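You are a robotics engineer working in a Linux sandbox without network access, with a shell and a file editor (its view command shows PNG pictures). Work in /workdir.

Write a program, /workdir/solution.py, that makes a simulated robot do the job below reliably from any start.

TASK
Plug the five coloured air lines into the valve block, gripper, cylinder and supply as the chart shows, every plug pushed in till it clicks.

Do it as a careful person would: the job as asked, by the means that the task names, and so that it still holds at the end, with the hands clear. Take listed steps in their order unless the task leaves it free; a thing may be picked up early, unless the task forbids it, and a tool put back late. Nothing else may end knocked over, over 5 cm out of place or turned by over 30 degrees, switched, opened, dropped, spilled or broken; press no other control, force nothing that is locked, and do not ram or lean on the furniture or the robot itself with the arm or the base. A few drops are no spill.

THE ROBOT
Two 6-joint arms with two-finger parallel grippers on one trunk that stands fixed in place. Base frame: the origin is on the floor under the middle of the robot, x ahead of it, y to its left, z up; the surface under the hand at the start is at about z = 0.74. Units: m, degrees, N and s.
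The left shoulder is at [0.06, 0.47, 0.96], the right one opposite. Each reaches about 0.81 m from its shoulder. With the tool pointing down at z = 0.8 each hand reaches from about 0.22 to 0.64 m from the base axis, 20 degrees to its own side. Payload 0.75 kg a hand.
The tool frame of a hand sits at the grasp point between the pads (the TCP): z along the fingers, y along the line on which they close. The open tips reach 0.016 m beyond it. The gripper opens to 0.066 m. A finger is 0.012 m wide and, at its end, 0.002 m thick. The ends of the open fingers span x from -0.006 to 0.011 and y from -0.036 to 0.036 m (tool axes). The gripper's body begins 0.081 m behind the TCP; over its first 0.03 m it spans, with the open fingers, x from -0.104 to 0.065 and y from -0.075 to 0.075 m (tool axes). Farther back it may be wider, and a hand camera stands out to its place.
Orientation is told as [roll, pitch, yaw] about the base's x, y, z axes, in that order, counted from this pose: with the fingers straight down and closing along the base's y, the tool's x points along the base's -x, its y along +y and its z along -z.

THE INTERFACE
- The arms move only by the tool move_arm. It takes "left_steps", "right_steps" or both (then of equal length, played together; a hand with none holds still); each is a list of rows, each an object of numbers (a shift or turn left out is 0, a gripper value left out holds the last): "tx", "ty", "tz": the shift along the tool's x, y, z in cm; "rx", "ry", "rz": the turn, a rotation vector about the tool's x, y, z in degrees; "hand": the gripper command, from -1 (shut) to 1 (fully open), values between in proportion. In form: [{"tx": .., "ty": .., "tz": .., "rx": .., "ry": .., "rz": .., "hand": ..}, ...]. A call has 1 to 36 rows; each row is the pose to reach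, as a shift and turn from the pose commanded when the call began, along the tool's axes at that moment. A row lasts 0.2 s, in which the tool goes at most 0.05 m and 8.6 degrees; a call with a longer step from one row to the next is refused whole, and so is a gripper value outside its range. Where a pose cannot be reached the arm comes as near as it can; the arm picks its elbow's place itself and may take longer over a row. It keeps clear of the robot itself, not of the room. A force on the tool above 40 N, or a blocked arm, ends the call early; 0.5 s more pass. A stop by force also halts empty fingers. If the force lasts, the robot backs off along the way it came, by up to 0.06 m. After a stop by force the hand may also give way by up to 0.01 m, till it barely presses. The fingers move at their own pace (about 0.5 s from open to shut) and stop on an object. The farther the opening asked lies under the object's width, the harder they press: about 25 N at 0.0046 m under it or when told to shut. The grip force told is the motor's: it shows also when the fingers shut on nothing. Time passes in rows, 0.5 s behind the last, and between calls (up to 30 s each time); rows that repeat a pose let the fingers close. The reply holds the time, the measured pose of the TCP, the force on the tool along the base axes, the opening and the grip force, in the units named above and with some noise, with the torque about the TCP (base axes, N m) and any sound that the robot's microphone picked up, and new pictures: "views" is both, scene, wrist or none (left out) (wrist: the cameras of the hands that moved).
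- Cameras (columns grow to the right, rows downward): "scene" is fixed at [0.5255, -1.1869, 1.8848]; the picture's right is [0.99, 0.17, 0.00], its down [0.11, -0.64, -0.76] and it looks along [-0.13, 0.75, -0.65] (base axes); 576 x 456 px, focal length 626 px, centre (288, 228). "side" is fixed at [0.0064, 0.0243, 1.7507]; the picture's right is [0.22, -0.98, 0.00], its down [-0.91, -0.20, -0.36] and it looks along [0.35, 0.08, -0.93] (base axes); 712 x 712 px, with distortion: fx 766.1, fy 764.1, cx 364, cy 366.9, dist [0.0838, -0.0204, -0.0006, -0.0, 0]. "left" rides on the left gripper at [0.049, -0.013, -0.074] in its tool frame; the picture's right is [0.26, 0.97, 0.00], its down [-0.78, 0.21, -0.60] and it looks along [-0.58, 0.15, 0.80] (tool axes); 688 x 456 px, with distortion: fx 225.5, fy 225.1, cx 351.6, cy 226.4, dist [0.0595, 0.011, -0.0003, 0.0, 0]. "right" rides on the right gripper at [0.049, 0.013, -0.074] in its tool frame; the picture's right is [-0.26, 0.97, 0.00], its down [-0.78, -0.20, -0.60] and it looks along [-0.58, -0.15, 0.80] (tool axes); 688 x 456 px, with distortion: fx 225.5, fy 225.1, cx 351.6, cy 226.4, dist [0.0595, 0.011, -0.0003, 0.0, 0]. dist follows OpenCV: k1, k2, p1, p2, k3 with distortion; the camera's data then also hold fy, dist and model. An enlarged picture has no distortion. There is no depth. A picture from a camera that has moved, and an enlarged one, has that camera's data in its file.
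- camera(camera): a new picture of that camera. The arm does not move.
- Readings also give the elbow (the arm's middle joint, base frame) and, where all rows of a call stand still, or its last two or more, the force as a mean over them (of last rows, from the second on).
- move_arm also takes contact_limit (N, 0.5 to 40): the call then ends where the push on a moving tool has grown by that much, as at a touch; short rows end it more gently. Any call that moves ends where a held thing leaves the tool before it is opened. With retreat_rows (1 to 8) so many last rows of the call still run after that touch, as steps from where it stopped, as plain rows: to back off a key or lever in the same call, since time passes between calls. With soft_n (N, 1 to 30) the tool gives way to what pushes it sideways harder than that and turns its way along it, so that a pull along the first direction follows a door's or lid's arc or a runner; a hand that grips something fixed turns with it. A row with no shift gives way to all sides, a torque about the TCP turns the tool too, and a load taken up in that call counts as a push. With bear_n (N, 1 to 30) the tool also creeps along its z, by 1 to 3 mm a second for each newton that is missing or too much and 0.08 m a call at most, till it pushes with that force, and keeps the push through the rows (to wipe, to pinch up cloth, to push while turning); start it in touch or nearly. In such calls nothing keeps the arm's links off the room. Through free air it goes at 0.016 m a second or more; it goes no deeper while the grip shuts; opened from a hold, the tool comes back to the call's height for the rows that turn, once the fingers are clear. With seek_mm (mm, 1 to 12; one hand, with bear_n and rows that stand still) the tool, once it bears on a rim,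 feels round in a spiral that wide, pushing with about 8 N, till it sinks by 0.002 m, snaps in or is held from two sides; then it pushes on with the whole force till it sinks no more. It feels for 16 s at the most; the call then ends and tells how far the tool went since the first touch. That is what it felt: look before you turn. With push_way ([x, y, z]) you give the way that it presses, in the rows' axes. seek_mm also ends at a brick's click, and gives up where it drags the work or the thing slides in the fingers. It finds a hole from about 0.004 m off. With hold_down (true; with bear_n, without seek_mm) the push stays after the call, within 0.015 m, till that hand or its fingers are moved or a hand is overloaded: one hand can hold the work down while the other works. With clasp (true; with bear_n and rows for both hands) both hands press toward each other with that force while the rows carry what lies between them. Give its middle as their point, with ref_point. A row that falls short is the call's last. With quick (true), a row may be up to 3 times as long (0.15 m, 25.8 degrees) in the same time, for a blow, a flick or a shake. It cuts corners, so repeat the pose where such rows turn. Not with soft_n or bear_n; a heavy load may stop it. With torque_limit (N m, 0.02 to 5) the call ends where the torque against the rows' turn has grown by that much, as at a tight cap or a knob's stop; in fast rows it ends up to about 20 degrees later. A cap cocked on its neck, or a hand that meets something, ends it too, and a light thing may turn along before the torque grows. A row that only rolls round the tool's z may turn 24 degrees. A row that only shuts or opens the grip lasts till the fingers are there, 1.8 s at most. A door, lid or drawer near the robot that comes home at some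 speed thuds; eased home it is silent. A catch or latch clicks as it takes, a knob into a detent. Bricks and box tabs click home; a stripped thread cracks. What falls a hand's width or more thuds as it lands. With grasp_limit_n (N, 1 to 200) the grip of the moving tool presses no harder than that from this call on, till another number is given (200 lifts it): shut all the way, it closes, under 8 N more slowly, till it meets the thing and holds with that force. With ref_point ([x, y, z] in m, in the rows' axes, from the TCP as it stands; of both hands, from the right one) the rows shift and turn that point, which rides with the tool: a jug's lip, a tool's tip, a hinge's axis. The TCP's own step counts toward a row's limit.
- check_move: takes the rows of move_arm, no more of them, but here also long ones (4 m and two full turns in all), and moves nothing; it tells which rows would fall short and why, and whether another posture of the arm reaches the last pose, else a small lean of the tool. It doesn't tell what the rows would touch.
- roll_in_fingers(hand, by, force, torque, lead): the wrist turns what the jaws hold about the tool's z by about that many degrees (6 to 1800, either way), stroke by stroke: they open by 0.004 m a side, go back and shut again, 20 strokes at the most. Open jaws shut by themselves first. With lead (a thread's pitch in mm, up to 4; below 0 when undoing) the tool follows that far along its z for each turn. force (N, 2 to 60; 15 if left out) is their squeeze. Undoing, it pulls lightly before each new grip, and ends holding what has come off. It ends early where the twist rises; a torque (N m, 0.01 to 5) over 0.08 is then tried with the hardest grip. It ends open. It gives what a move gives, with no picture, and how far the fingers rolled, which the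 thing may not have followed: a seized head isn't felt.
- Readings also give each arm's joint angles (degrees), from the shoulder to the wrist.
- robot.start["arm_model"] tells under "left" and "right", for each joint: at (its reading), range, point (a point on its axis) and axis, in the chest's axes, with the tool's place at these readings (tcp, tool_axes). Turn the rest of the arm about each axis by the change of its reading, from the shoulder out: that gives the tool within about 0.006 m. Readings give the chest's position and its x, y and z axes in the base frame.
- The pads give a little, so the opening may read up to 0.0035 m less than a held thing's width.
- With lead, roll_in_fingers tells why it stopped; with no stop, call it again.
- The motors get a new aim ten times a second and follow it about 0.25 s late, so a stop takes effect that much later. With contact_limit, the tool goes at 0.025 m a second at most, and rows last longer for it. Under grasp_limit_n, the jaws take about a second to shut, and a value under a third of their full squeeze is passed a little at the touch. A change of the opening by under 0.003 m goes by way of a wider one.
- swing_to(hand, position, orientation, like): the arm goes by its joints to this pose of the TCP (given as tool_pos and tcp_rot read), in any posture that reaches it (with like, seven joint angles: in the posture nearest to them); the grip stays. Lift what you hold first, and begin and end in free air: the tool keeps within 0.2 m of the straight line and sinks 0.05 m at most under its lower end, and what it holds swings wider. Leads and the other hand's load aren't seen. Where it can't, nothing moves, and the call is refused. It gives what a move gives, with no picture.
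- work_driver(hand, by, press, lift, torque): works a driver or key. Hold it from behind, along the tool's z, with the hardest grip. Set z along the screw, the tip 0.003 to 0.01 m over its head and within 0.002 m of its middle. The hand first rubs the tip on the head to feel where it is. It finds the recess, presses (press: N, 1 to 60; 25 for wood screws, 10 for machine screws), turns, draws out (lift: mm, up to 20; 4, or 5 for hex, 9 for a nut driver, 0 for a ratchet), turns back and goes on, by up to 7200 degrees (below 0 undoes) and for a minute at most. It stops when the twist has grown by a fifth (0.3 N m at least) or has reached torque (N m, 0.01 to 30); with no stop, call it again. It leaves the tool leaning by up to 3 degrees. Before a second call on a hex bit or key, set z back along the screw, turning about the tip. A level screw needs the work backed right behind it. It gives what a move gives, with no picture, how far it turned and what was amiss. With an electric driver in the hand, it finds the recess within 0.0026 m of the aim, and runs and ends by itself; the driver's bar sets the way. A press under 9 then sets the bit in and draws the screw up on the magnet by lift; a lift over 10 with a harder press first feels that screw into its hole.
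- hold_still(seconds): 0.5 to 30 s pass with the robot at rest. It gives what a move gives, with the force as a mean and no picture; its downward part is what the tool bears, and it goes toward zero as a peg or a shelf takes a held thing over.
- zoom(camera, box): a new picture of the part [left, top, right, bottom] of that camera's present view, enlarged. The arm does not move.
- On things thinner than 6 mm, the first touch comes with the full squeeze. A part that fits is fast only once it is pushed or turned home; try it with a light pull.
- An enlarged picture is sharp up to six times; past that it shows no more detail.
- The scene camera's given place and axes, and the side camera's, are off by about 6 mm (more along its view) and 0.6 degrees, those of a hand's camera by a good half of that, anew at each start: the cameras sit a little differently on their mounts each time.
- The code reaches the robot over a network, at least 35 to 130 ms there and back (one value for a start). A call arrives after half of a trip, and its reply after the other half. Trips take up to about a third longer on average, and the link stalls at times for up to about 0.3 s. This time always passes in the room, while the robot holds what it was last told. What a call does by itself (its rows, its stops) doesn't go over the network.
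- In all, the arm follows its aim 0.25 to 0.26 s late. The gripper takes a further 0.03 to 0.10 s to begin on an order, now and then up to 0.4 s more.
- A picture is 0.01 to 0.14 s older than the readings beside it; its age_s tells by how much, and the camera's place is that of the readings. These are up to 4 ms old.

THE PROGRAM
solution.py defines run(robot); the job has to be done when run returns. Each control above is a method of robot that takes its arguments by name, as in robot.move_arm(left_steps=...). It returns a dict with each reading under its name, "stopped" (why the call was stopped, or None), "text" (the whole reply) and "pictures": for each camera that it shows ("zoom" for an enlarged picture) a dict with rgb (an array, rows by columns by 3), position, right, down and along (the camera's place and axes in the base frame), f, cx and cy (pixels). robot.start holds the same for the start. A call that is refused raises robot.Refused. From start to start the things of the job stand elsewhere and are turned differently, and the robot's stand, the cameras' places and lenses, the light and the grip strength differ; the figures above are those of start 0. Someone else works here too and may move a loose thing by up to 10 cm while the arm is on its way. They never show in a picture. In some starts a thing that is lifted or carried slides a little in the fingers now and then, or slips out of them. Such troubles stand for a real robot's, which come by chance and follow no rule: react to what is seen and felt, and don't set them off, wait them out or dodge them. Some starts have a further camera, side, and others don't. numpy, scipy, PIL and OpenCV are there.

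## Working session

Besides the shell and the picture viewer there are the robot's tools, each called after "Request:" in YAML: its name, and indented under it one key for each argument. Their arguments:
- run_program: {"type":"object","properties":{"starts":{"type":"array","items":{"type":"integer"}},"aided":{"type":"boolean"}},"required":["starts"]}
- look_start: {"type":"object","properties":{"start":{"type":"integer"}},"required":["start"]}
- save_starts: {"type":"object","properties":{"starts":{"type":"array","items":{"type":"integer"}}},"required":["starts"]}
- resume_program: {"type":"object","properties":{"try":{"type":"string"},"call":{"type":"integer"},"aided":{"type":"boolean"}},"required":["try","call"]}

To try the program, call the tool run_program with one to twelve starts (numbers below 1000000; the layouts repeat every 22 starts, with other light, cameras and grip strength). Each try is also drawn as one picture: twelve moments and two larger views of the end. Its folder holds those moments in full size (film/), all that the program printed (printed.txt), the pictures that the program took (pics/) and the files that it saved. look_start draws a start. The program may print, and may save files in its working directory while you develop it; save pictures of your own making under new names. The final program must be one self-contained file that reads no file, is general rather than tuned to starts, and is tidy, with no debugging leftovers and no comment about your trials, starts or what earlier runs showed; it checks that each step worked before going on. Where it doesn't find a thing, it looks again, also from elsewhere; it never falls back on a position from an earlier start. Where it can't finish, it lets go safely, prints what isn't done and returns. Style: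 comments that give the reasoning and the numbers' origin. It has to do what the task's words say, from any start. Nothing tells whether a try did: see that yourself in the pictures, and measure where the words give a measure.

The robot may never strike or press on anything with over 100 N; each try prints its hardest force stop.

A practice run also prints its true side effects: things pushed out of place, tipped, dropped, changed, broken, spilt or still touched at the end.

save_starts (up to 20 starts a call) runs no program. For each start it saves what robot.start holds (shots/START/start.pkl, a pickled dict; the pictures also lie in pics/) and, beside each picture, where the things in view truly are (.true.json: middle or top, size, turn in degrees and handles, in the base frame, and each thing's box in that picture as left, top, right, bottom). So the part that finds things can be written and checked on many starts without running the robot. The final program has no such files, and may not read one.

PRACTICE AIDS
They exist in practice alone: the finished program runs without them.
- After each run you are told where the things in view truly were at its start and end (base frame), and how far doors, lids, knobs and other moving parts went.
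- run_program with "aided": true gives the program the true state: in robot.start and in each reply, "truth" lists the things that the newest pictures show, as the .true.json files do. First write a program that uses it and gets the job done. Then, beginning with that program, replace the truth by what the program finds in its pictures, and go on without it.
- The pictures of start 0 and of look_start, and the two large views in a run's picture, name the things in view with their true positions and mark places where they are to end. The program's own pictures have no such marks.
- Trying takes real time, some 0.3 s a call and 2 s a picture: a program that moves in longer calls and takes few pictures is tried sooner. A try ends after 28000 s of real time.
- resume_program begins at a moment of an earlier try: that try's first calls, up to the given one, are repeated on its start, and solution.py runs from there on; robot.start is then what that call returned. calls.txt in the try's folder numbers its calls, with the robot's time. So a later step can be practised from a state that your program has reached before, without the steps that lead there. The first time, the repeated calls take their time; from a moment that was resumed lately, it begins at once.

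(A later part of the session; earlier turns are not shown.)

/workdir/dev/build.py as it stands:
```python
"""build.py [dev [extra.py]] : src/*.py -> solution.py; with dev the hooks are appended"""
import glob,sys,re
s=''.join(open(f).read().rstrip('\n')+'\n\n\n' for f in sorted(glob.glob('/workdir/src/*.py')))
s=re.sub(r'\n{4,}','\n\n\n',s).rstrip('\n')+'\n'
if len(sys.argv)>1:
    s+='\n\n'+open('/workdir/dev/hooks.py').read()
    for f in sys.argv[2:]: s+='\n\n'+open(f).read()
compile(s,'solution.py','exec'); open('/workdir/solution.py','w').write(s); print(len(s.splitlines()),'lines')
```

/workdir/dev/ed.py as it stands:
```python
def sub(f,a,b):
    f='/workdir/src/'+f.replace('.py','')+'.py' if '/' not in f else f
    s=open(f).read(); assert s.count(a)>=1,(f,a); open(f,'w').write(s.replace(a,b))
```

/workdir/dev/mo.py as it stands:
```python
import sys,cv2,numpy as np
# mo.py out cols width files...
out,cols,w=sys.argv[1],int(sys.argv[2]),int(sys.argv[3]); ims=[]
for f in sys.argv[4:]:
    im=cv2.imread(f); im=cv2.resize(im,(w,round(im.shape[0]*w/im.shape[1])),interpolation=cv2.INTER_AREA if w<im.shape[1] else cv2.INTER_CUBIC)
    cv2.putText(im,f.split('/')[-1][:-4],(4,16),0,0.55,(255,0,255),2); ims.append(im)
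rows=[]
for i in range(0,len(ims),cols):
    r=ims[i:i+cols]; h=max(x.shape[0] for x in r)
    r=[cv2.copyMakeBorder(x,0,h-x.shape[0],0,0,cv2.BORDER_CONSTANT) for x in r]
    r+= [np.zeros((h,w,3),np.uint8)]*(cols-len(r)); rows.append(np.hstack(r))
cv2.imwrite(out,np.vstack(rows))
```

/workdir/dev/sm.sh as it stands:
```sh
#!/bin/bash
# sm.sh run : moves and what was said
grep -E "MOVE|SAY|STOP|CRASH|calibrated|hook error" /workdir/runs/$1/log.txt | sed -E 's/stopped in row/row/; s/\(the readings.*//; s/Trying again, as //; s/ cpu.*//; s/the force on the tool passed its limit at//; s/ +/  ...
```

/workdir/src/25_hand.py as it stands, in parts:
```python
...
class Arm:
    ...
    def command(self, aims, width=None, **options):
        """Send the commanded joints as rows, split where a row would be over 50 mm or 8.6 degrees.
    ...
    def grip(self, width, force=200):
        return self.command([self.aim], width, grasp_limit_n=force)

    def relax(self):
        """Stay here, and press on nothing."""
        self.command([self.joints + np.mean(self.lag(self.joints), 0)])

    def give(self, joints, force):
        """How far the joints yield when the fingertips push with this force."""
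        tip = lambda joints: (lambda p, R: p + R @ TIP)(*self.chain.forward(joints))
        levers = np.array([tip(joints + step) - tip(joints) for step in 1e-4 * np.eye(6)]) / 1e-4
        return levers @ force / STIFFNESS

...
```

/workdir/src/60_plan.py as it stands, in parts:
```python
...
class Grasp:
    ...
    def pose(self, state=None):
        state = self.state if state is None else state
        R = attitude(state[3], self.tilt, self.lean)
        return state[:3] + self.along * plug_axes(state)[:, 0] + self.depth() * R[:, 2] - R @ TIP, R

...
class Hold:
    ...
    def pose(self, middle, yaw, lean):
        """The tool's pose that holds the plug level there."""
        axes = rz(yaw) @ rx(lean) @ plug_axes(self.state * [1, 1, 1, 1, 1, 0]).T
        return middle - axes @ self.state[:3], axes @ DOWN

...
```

View /workdir/v/a.png

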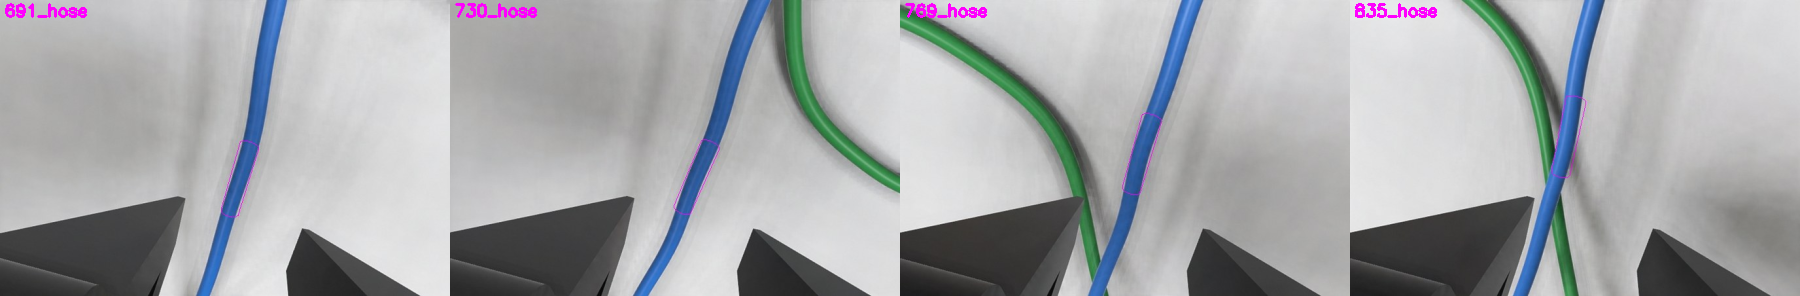

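```bash
cd /workdir/dev; grep -h -A5 "hose moved" ../runs/022_start{22,43}/log.txt ../runs/014_start{3,4,11}/log.txt | grep "grip 0.00" | cut -c1-80; grep -h -A5 "hose moved" ../runs/022_start38/log.txt | grep "grip 0.00" | head -1; python3 - <<'EOF'
from ed import sub
sub('25_hand','''            if self.force[2] > 16:
                self.command([self.aim + self.give(self.joints, [0, 0, self.force[2] - 12])])
                break
            if self.force[2] > 9 or (np.abs(self.pose()[0] - p) < within).all():
                break
''','''            if self.force[2] > 9:
                return self.relax()
            if (np.abs(self.pose()[0] - p) < within).all():
                return None
''')
sub('70_work','''    # A hose is held lightly: if it snags, it slips out before it pulls a plug from its port (10 N).
    stopped = arm.grip(0, 3 if grasp.hose else 200)
''','''    stopped = arm.grip(0)
''')
sub('70_work','''{'hose' if grasp.hose else 'plug'} alone")
''','''{'hose' if grasp.hose else 'plug'} alone")
    if grasp.hose:
        arm.grip(0, 3)    # held this lightly, a hose that snags slips out before it pulls a plug (10 N)
''')
sub('70_work','''abs(arm.width - (0.0035 if grasp.hose else 0.0133)) > 0.0022''','''abs(arm.width - (0.0033 if grasp.hose else 0.0133)) > 0.0022''')
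EOF
cd ..; python3 dev/build.py dev; mkdir -p bak/006; cp -r src bak/006/
```

```text
[153   229]   grip 0.00 -> 3.40 tip z 3.58 F [-6.3  7.3  7.1]
[148   229]   grip 0.00 -> 3.70 tip z 3.24 F [-4.7  3.5  6.7]
[370   479]   grip 0.00 -> 2.40 tip z 3.61 F [ 2.7 -0.6 16.3]
[504   655]   grip 0.00 -> 2.00 tip z 2.37 F [-7.2  9.8 12.8]
[606   797]   grip 0.00 -> 1.90 tip z 1.58 F [ -7.4 -14.9   9.1]
[629   831]   grip 0.00 -> 3.20 tip z 2.50 F [ -8.9 -14.3  13.5]
[345   491]   grip 0.00 -> 2.60 tip z 1.92 F [-10.5  -8.9  20.9]
[401   573]   grip 0.00 -> 2.20 tip z 1.71 F [-4.5  5.  20.6]
[435   602]   grip 0.00 -> 2.70 tip z 4.13 F [ 3.9 -5.7 15.4]
[ 80   131]   grip 0.00 -> 3.80 tip z 5.08 F [-2.   2.7  7.2]
1654 lines
```

Request:
run_program:
  starts: [60,34,35,37,39,40,41,42]
  aided: true

```text
start 60: the program ran to its end; ended at 756 s after 576 calls; force stops 0; side effects: none; picture: runs/023_start60/film.png
truly, at the start (base frame, m): red air line middle [0.298, -0.028, 0.743]; red hose plug middle [0.317, 0.208, 0.747], turned -10.0 degrees; red hose plug middle [0.28, -0.265, 0.747], turned -10.0 degrees; blue air line middle [0.355, 0.222, 0.743]; blue hose plug middle [0.387, 0.448, 0.747], turned -6.0 degrees; blue hose plug middle [0.226, 0.054, 0.727], turned -162.0 degrees; yellow air line middle [0.331, -0.029, 0.745]; yellow hose plug middle [0.348, 0.205, 0.747], turned -107.0 degrees; yellow hose plug middle [0.334, -0.265, 0.747], turned -8.0 degrees; black air line middle [0.514, 0.117, 0.744]; black hose plug middle [0.52, 0.349, 0.747], turned 1.0 degrees; black hose plug middle [0.497, -0.115, 0.747], turned 3.0 degrees; green air line middle [0.49, 0.206, 0.743]; green hose plug middle [0.474, 0.442, 0.747], turned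 0.0 degrees; green hose plug middle [0.524, -0.028, 0.747], turned 7.0 degrees; air line chart middle [0.75, -0.043, 0.873], turned -91.0 degrees
truly, at the end (base frame, m): red air line middle [0.423, -0.095, 0.761]; red hose plug middle [0.539, 0.008, 0.78], turned -86.0 degrees; red hose plug middle [0.538, -0.205, 0.78], turned 146.0 degrees; blue air line middle [0.504, 0.225, 0.763]; blue hose plug middle [0.539, 0.218, 0.779], turned -87.0 degrees; blue hose plug middle [0.539, 0.134, 0.779], turned 153.0 degrees; yellow air line middle [0.457, 0.172, 0.755]; yellow hose plug middle [0.539, 0.34, 0.78], turned 87.0 degrees; yellow hose plug middle [0.539, 0.05, 0.78], turned -115.0 degrees; black air line middle [0.418, -0.082, 0.758]; black hose plug middle [0.539, -0.034, 0.78], turned -91.0 degrees; black hose plug middle [0.539, -0.145, 0.78], turned 79.0 degrees; green air line middle [0.419, 0.169, 0.759]; green hose plug middle [0.538, 0.262, 0.78], turned -27.0 degrees; green hose plug middle [0.539, 0.092, 0.78], turned -158.0 degrees; model forearm middle [0.491, -0.544, 0.922], turned to 120.0 degrees (shut 0.0, open 120.0)
truly, parts that move: model forearm turns from 0 (shut) to 120 (open) degrees: 120 at the start, 120 to 120 on the way, 120 at the end
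Trying again, as the yellow plug sits in the fingers so that it can't reach P.
Trying again, as the fingers did not close on the yellow plug alone.
All ten plugs have clicked in and are seen to be home.

start 34: the program ran to its end; ended at 744 s after 588 calls; force stops 2, the hardest at 40 N; side effects: none; picture: runs/023_start34/film.png
truly, at the start (base frame, m): red air line middle [0.297, 0.005, 0.743]; red hose plug middle [0.289, 0.242, 0.747], turned -7.0 degrees; red hose plug middle [0.305, -0.232, 0.747], turned -7.0 degrees; blue air line middle [0.358, 0.13, 0.743]; blue hose plug middle [0.372, 0.366, 0.747], turned -12.0 degrees; blue hose plug middle [0.342, -0.107, 0.747], turned -12.0 degrees; yellow air line middle [0.471, 0.181, 0.743]; yellow hose plug middle [0.497, 0.416, 0.747], turned -19.0 degrees; yellow hose plug middle [0.437, -0.053, 0.747], turned -18.0 degrees; black air line middle [0.479, -0.026, 0.744]; black hose plug middle [0.431, 0.202, 0.747], turned -66.0 degrees; black hose plug middle [0.498, -0.261, 0.747], turned 4.0 degrees; green air line middle [0.515, 0.036, 0.744]; green hose plug middle [0.544, 0.271, 0.747], turned 173.0 degrees; green hose plug middle [0.523, -0.199, 0.747], turned 9.0 degrees; model finger middle [0.405, -0.45, 0.769], turned -90.0 degrees
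truly, at the end (base frame, m): red air line middle [0.424, -0.094, 0.758]; red hose plug middle [0.539, 0.008, 0.78], turned -84.0 degrees; red hose plug middle [0.538, -0.205, 0.78], turned 65.0 degrees; blue air line middle [0.418, 0.185, 0.757]; blue hose plug middle [0.539, 0.218, 0.779], turned -12.0 degrees; blue hose plug middle [0.538, 0.134, 0.779], turned 179.0 degrees; yellow air line middle [0.44, 0.185, 0.757]; yellow hose plug middle [0.539, 0.34, 0.779], turned 34.0 degrees; yellow hose plug middle [0.539, 0.05, 0.779], turned 93.0 degrees; black air line middle [0.461, -0.02, 0.763]; black hose plug middle [0.538, -0.033, 0.78], turned -93.0 degrees; black hose plug middle [0.539, -0.145, 0.78], turned 98.0 degrees; green air line middle [0.424, 0.176, 0.757]; green hose plug middle [0.538, 0.262, 0.779], turned 92.0 degrees; green hose plug middle [0.538, 0.092, 0.779], turned 87.0 degrees; model forearm middle [0.491, -0.544, 0.922], turned to 120.0 degrees (shut 0.0, open 120.0)
truly, parts that move: model forearm turns from 0 (shut) to 120 (open) degrees: 120 at the start, 120 to 120 on the way, 120 at the end
Trying again, as the red plug did not click into C.
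All ten plugs have clicked in and are seen to be home.

start 35: the program ran to its end; ended at 488 s after 360 calls; force stops 0; side effects: none; picture: runs/023_start35/film.png
truly, at the start (base frame, m): red air line middle [0.303, -0.065, 0.743]; red hose plug middle [0.314, 0.172, 0.747], turned -12.0 degrees; red hose plug middle [0.292, -0.302, 0.747], turned -10.0 degrees; blue air line middle [0.352, 0.124, 0.743]; blue hose plug middle [0.414, 0.353, 0.747], turned -23.0 degrees; blue hose plug middle [0.288, -0.105, 0.747], turned -104.0 degrees; yellow air line middle [0.523, -0.052, 0.743]; yellow hose plug middle [0.542, 0.184, 0.747], turned -13.0 degrees; yellow hose plug middle [0.496, -0.287, 0.747], turned -11.0 degrees; black air line middle [0.479, -0.044, 0.744]; black hose plug middle [0.411, 0.183, 0.747], turned 6.0 degrees; black hose plug middle [0.543, -0.272, 0.747], turned -5.0 degrees; green air line middle [0.487, 0.055, 0.744]; green hose plug middle [0.492, 0.292, 0.747], turned -10.0 degrees; green hose plug middle [0.469, -0.182, 0.747], turned -98.0 degrees; model finger middle [0.405, -0.5, 0.769], turned -90.0 degrees
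truly, at the end (base frame, m): red air line middle [0.424, -0.145, 0.759]; red hose plug middle [0.539, -0.042, 0.78], turned 85.0 degrees; red hose plug middle [0.539, -0.255, 0.78], turned 34.0 degrees; blue air line middle [0.443, 0.074, 0.759]; blue hose plug middle [0.539, 0.168, 0.78], turned 82.0 degrees; blue hose plug middle [0.538, 0.084, 0.779], turned 100.0 degrees; yellow air line middle [0.515, 0.036, 0.751]; yellow hose plug middle [0.523, 0.223, 0.747], turned -163.0 degrees; yellow hose plug middle [0.539, 0.0, 0.78], turned -94.0 degrees; black air line middle [0.478, -0.09, 0.759]; black hose plug middle [0.538, -0.083, 0.78], turned -94.0 degrees; black hose plug middle [0.539, -0.195, 0.78], turned -90.0 degrees; green air line middle [0.438, 0.087, 0.757]; green hose plug middle [0.539, 0.212, 0.779], turned 62.0 degrees; green hose plug middle [0.539, 0.042, 0.78], turned -89.0 degrees; model forearm middle [0.491, -0.594, 0.922], turned to 120.0 degrees (shut 0.0, open 120.0)
truly, parts that move: model forearm turns from 0 (shut) to 120 (open) degrees: 120 at the start, 120 to 120 on the way, 120 at the end
Giving up, as no way is left to take the remaining plugs.
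Not done: yellow in AIR.

start 37: the program ran to its end; ended at 606 s after 438 calls; force stops 0; side effects: none; picture: runs/023_start37/film.png
truly, at the start (base frame, m): red air line middle [0.296, -0.003, 0.743]; red hose plug middle [0.287, 0.226, 0.747], turned -23.0 degrees; red hose plug middle [0.323, -0.233, 0.747], turned -10.0 degrees; blue air line middle [0.308, 0.149, 0.744]; blue hose plug middle [0.316, 0.385, 0.747], turned -10.0 degrees; blue hose plug middle [0.278, -0.086, 0.747], turned -100.0 degrees; yellow air line middle [0.479, 0.206, 0.744]; yellow hose plug middle [0.417, 0.435, 0.747], turned 12.0 degrees; yellow hose plug middle [0.549, -0.02, 0.747], turned -68.0 degrees; black air line middle [0.443, 0.041, 0.743]; black hose plug middle [0.441, 0.278, 0.747], turned -7.0 degrees; black hose plug middle [0.446, -0.196, 0.747], turned -7.0 degrees; green air line middle [0.533, 0.142, 0.743]; green hose plug middle [0.547, 0.378, 0.747], turned -10.0 degrees; green hose plug middle [0.517, -0.094, 0.747], turned 2.0 degrees; finger tip middle [0.387, 0.615, 0.749], turned -100.0 degrees
truly, at the end (base frame, m): red air line middle [0.448, -0.005, 0.763]; red hose plug middle [0.539, 0.058, 0.779], turned -74.0 degrees; red hose plug middle [0.539, -0.155, 0.78], turned 108.0 degrees; blue air line middle [0.443, 0.184, 0.756]; blue hose plug middle [0.539, 0.268, 0.779], turned -33.0 degrees; blue hose plug middle [0.539, 0.183, 0.779], turned 121.0 degrees; yellow air line middle [0.459, 0.215, 0.756]; yellow hose plug middle [0.538, 0.389, 0.78], turned -97.0 degrees; yellow hose plug middle [0.539, 0.1, 0.779], turned 96.0 degrees; black air line middle [0.441, 0.013, 0.758]; black hose plug middle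 [0.538, 0.017, 0.78], turned -90.0 degrees; black hose plug middle [0.538, -0.095, 0.78], turned 111.0 degrees; green air line middle [0.434, 0.191, 0.753]; green hose plug middle [0.539, 0.312, 0.779], turned 88.0 degrees; green hose plug middle [0.539, 0.142, 0.779], turned 102.0 degrees; model forearm middle [0.491, -0.494, 0.922], turned to 120.0 degrees (shut 0.0, open 120.0)
truly, parts that move: model forearm turns from 0 (shut) to 120 (open) degrees: 120 at the start, 120 to 120 on the way, 120 at the end
Trying again, as the plug slipped out.
All ten plugs have clicked in and are seen to be home.

start 39: the program ran to its end; ended at 645 s after 457 calls; force stops 0; side effects: none; picture: runs/023_start39/film.png
truly, at the start (base frame, m): red air line middle [0.336, -0.066, 0.743]; red hose plug middle [0.318, 0.171, 0.747], turned -4.0 degrees; red hose plug middle [0.354, -0.302, 0.747], turned -4.0 degrees; blue air line middle [0.438, 0.156, 0.743]; blue hose plug middle [0.382, 0.387, 0.747], turned 12.0 degrees; blue hose plug middle [0.491, -0.075, 0.747], turned 4.0 degrees; yellow air line middle [0.399, 0.043, 0.743]; yellow hose plug middle [0.423, 0.279, 0.747], turned -87.0 degrees; yellow hose plug middle [0.374, -0.193, 0.747], turned -12.0 degrees; black air line middle [0.527, -0.017, 0.744]; black hose plug middle [0.488, 0.21, 0.747], turned -70.0 degrees; black hose plug middle [0.516, -0.251, 0.747], turned -11.0 degrees; green air line middle [0.509, 0.104, 0.743]; green hose plug middle [0.551, 0.336, 0.747], turned -19.0 degrees; green hose plug middle [0.467, -0.129, 0.747], turned -15.0 degrees; finger tip middle [0.387, 0.515, 0.749], turned -100.0 degrees
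truly, at the end (base frame, m): red air line middle [0.424, -0.143, 0.76]; red hose plug middle [0.539, -0.042, 0.78], turned 87.0 degrees; red hose plug middle [0.539, -0.255, 0.78], turned 168.0 degrees; blue air line middle [0.474, 0.097, 0.759]; blue hose plug middle [0.539, 0.168, 0.78], turned 29.0 degrees; blue hose plug middle [0.539, 0.084, 0.781], turned -82.0 degrees; yellow air line middle [0.441, 0.154, 0.758]; yellow hose plug middle [0.539, 0.29, 0.78], turned 11.0 degrees; yellow hose plug middle [0.539, 0.0, 0.78], turned 81.0 degrees; black air line middle [0.423, -0.166, 0.758]; black hose plug middle [0.539, -0.084, 0.78], turned -109.0 degrees; black hose plug middle [0.538, -0.195, 0.78], turned 100.0 degrees; green air line middle [0.488, 0.102, 0.76]; green hose plug middle [0.539, 0.211, 0.779], turned -86.0 degrees; green hose plug middle [0.539, 0.042, 0.779], turned -92.0 degrees; model forearm middle [0.491, -0.594, 0.922], turned to 120.0 degrees (shut 0.0, open 120.0)
truly, parts that move: model forearm turns from 0 (shut) to 120 (open) degrees: 120 at the start, 120 to 120 on the way, 120 at the end
Trying again, as the yellow plug sits in the fingers so that it can't reach P.
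All ten plugs have clicked in and are seen to be home.

start 40: the program ran to its end; ended at 1709 s after 1222 calls; force stops 0; side effects: none; picture: runs/023_start40/film.png
truly, at the start (base frame, m): red air line middle [0.321, -0.05, 0.743]; red hose plug middle [0.285, 0.185, 0.747], turned 3.0 degrees; red hose plug middle [0.359, -0.284, 0.747], turned 5.0 degrees; blue air line middle [0.33, 0.039, 0.744]; blue hose plug middle [0.353, 0.275, 0.747], turned -6.0 degrees; blue hose plug middle [0.289, -0.194, 0.747], turned -6.0 degrees; yellow air line middle [0.521, 0.118, 0.744]; yellow hose plug middle [0.559, 0.352, 0.747], turned -14.0 degrees; yellow hose plug middle [0.495, -0.118, 0.752], turned -178.0 degrees; black air line middle [0.462, 0.05, 0.744]; black hose plug middle [0.417, 0.283, 0.747], turned 2.0 degrees; black hose plug middle [0.512, -0.182, 0.747], turned 96.0 degrees; green air line middle [0.498, -0.036, 0.743]; green hose plug middle [0.544, 0.195, 0.747], turned -15.0 degrees; green hose plug middle [0.449, -0.268, 0.747], turned -16.0 degrees
truly, at the end (base frame, m): red air line middle [0.465, -0.095, 0.774]; red hose plug middle [0.538, -0.042, 0.78], turned 88.0 degrees; red hose plug middle [0.539, -0.255, 0.78], turned 90.0 degrees; blue air line middle [0.472, 0.102, 0.767]; blue hose plug middle [0.538, 0.084, 0.78], turned 88.0 degrees; blue hose plug middle [0.539, 0.168, 0.779], turned 92.0 degrees; yellow air line middle [0.442, 0.156, 0.759]; yellow hose plug middle [0.539, 0.29, 0.78], turned 89.0 degrees; yellow hose plug middle [0.539, 0.0, 0.78], turned 89.0 degrees; black air line middle [0.484, -0.061, 0.778]; black hose plug middle [0.539, -0.084, 0.78], turned -89.0 degrees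; black hose plug middle [0.538, -0.195, 0.78], turned 98.0 degrees; green air line middle [0.426, 0.101, 0.763]; green hose plug middle [0.539, 0.212, 0.78], turned 91.0 degrees; green hose plug middle [0.539, 0.042, 0.78], turned -89.0 degrees; model forearm middle [0.491, -0.594, 0.922], turned to 120.0 degrees (shut 0.0, open 120.0)
truly, parts that move: model forearm turns from 0 (shut) to 120 (open) degrees: 120 at the start, 120 to 120 on the way, 120 at the end
Trying again, as the yellow plug is not where it was seen.
Trying again, as the plug slipped out.
Trying again, as the plug slipped out.
Trying again, as the yellow plug does not show in the fingers as it should.
Trying again, as the yellow plug is not where it was seen.
Trying again, as the fingers did not close on the yellow plug alone.
Trying again, as the blue hose is not where it was seen.
Trying again, as the blue hose is not where it was seen.
Trying again, as the fingers did not close on the blue hose alone.
Trying again, as the fingers did not close on the blue hose alone.
Trying again, as the red plug is not where it was seen.
Trying again, as the plug slipped out.
All ten plugs have clicked in and are seen to be home.

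start 41: the program ran to its end; ended at 532 s after 382 calls; force stops 0; side effects: none; picture: runs/023_start41/film.png
truly, at the start (base frame, m): red air line middle [0.344, -0.035, 0.743]; red hose plug middle [0.363, 0.202, 0.747], turned -13.0 degrees; red hose plug middle [0.325, -0.271, 0.747], turned -13.0 degrees; blue air line middle [0.483, 0.219, 0.744]; blue hose plug middle [0.434, 0.451, 0.747], turned 5.0 degrees; blue hose plug middle [0.543, -0.011, 0.747], turned -61.0 degrees; yellow air line middle [0.504, 0.011, 0.743]; yellow hose plug middle [0.503, 0.248, 0.747], turned -80.0 degrees; yellow hose plug middle [0.491, -0.224, 0.747], turned 9.0 degrees; black air line middle [0.475, -0.062, 0.745]; black hose plug middle [0.433, 0.171, 0.747], turned -170.0 degrees; black hose plug middle [0.546, -0.286, 0.747], turned 22.0 degrees; green air line middle [0.511, 0.216, 0.743]; green hose plug middle [0.572, 0.445, 0.747], turned -18.0 degrees; green hose plug middle [0.45, -0.014, 0.747], turned -28.0 degrees; model finger middle [0.405, -0.45, 0.769], turned -90.0 degrees
truly, at the end (base frame, m): red air line middle [0.424, -0.095, 0.757]; red hose plug middle [0.539, 0.008, 0.779], turned -77.0 degrees; red hose plug middle [0.538, -0.205, 0.78], turned 129.0 degrees; blue air line middle [0.444, 0.175, 0.762]; blue hose plug middle [0.539, 0.218, 0.779], turned 15.0 degrees; blue hose plug middle [0.539, 0.134, 0.779], turned -88.0 degrees; yellow air line middle [0.502, 0.061, 0.75]; yellow hose plug middle [0.508, 0.24, 0.747], turned -94.0 degrees; yellow hose plug middle [0.538, 0.049, 0.78], turned -87.0 degrees; black air line middle [0.457, -0.018, 0.759]; black hose plug middle [0.538, -0.034, 0.779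], turned 57.0 degrees; black hose plug middle [0.539, -0.144, 0.78], turned -7.0 degrees; green air line middle [0.483, 0.184, 0.757]; green hose plug middle [0.538, 0.262, 0.779], turned 82.0 degrees; green hose plug middle [0.539, 0.092, 0.78], turned -98.0 degrees; model forearm middle [0.491, -0.544, 0.922], turned to 120.0 degrees (shut 0.0, open 120.0)
truly, parts that move: model forearm turns from 0 (shut) to 120 (open) degrees: 120 at the start, 120 to 120 on the way, 120 at the end
Giving up, as no way is left to take the remaining plugs.
Not done: yellow in AIR.

start 42: the program ran to its end; ended at 535 s after 408 calls; force stops 0; side effects: none; picture: runs/023_start42/film.png
truly, at the start (base frame, m): red air line middle [0.298, -0.076, 0.743]; red hose plug middle [0.28, 0.16, 0.747], turned -4.0 degrees; red hose plug middle [0.317, -0.313, 0.747], turned -4.0 degrees; blue air line middle [0.38, 0.085, 0.743]; blue hose plug middle [0.393, 0.322, 0.747], turned -8.0 degrees; blue hose plug middle [0.367, -0.152, 0.747], turned -7.0 degrees; yellow air line middle [0.359, -0.074, 0.743]; yellow hose plug middle [0.36, 0.164, 0.747], turned -6.0 degrees; yellow hose plug middle [0.362, -0.311, 0.747], turned -5.0 degrees; black air line middle [0.424, -0.023, 0.743]; black hose plug middle [0.422, 0.214, 0.747], turned -7.0 degrees; black hose plug middle [0.427, -0.261, 0.747], turned -7.0 degrees; green air line middle [0.461, 0.101, 0.743]; green hose plug middle [0.451, 0.338, 0.747], turned -5.0 degrees; green hose plug middle [0.473, -0.136, 0.747], turned -5.0 degrees
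truly, at the end (base frame, m): red air line middle [0.424, -0.144, 0.76]; red hose plug middle [0.539, -0.042, 0.78], turned 79.0 degrees; red hose plug middle [0.538, -0.255, 0.78], turned 128.0 degrees; blue air line middle [0.418, 0.135, 0.759]; blue hose plug middle [0.538, 0.168, 0.78], turned 41.0 degrees; blue hose plug middle [0.539, 0.085, 0.78], turned 96.0 degrees; yellow air line middle [0.438, 0.142, 0.761]; yellow hose plug middle [0.539, 0.29, 0.78], turned -4.0 degrees; yellow hose plug middle [0.539, 0.0, 0.78], turned -87.0 degrees; black air line middle [0.421, -0.119, 0.757]; black hose plug middle [0.538, -0.083, 0.779], turned -84.0 degrees; black hose plug middle [0.539, -0.195, 0.78], turned 153.0 degrees; green air line middle [0.421, 0.123, 0.755]; green hose plug middle [0.539, 0.212, 0.779], turned 7.0 degrees; green hose plug middle [0.539, 0.041, 0.78], turned -89.0 degrees; model forearm middle [0.491, -0.594, 0.922], turned to 120.0 degrees (shut 0.0, open 120.0)
truly, parts that move: model forearm turns from 0 (shut) to 120 (open) degrees: 120 at the start, 120 to 120 on the way, 120 at the end
All ten plugs have clicked in and are seen to be home.
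```

```bash
cd /workdir/dev; for r in 35 41; do echo == $r; ./sm.sh 023_start$r | cut -c1-100 | grep -v calib; done; python3 mo.py ../v/a.png 2 900 $(ls ../runs/023_start35/dbg/*_scene.jpg | sed -n '1p;3p;10p') $(ls ../runs/023_start41/dbg/*_scene.jpg | sed -n '1p;5p;10p')
```

```text
== 35
[ 44 75] MOVE green plug left [-60.1 1.2] 88 t/l [ 20. -10.] w/a [22. -3.] -> OPEN
[ 77 117] MOVE green plug right [ -84.5 -479.9] -75 t/l [20. 0.] w/a [22. -3.] -> B
[110 159] MOVE yellow plug right [ -55.4 -580.3] -93 t/l [20. 10.] w/a [22. -3.] -> P
[141 202] MOVE blue plug left [-136.8 61.2] 75 t/l [20. 0.] w/a [22. -3.] -> CLOSE
[175 245] MOVE blue plug left [-267.1 -444.6] -110 t/l [20. 20.] w/a [22. -3.] -> A
[211 291] MOVE black plug left [-140.3 -110.3] 109 t/l [28. 0.] w/a [22. -7.] -> D
[246 337] MOVE black plug right [ -15.6 -612.3] -78 t/l [20. 20.] w/a [22. -3.] -> PUSH
[279 378] MOVE red plug right [-261. -595.8] -95 t/l [20. 0.] w/a [22. -3.] -> PULL
[310 420] MOVE red plug right [-241.7 -176.8] 105 t/l [28. 0.] w/a [22. -3.] -> C
[341 461] NO MOVE
[350 472] NO MOVE
[359 484] NO MOVE
[359 484] SAY Giving up, as no way is left to take the remaining plugs.
[360 488] SAY Not done: yellow in AIR.
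== 41
[ 44 79] MOVE green plug left [ 19.6 103. ] 75 t/l [ 20. -20.] w/a [22. -3.] -> OPEN
[ 72 117] MOVE green plug left [-106.8 -366.3] -104 t/l [20. 20.] w/a [22. -3.] -> B
[104 160] MOVE black plug left [-120.1 -171.4] 105 t/l [20. 0.] w/a [22. -3.] -> D
[134 203] MOVE black hose right [ -85.1 -533.4] -35 t/l [5. 0.] w/a [14. 0.] -> [-195. -440.]
[158 235] MOVE black plug right [ -48.4 -545.5] -14 t/l [20. 0.] w/a [22. -3.] -> PUSH
[189 273] MOVE blue plug left [-117.8 110.3] 100 t/l [20. 0.] w/a [22. -3.] -> CLOSE
[217 310] MOVE blue hose left [ -14.1 -303.4] -71 t/l [20. 22.] w/a [14. 0.] -> [-180. -230.]
[246 350] MOVE blue plug left [ -43.3 -299.7] -5 t/l [28. 0.] w/a [22. -3.] -> A
[275 387] MOVE yellow plug right [ -78.1 -568.4] -100 t/l [20. 0.] w/a [22. -3.] -> P
[304 426] MOVE red plug right [-227.2 -616. ] -95 t/l [20. 0.] w/a [22. -3.] -> PULL
[332 465] MOVE red plug left [-193.3 -161.1] 91 t/l [28. 0.] w/a [22. -3.] -> C
[363 505] NO MOVE
[372 516] NO MOVE
[381 527] NO MOVE
[381 527] SAY Giving up, as no way is left to take the remaining plugs.
[382 532] SAY Not done: yellow in AIR.
```

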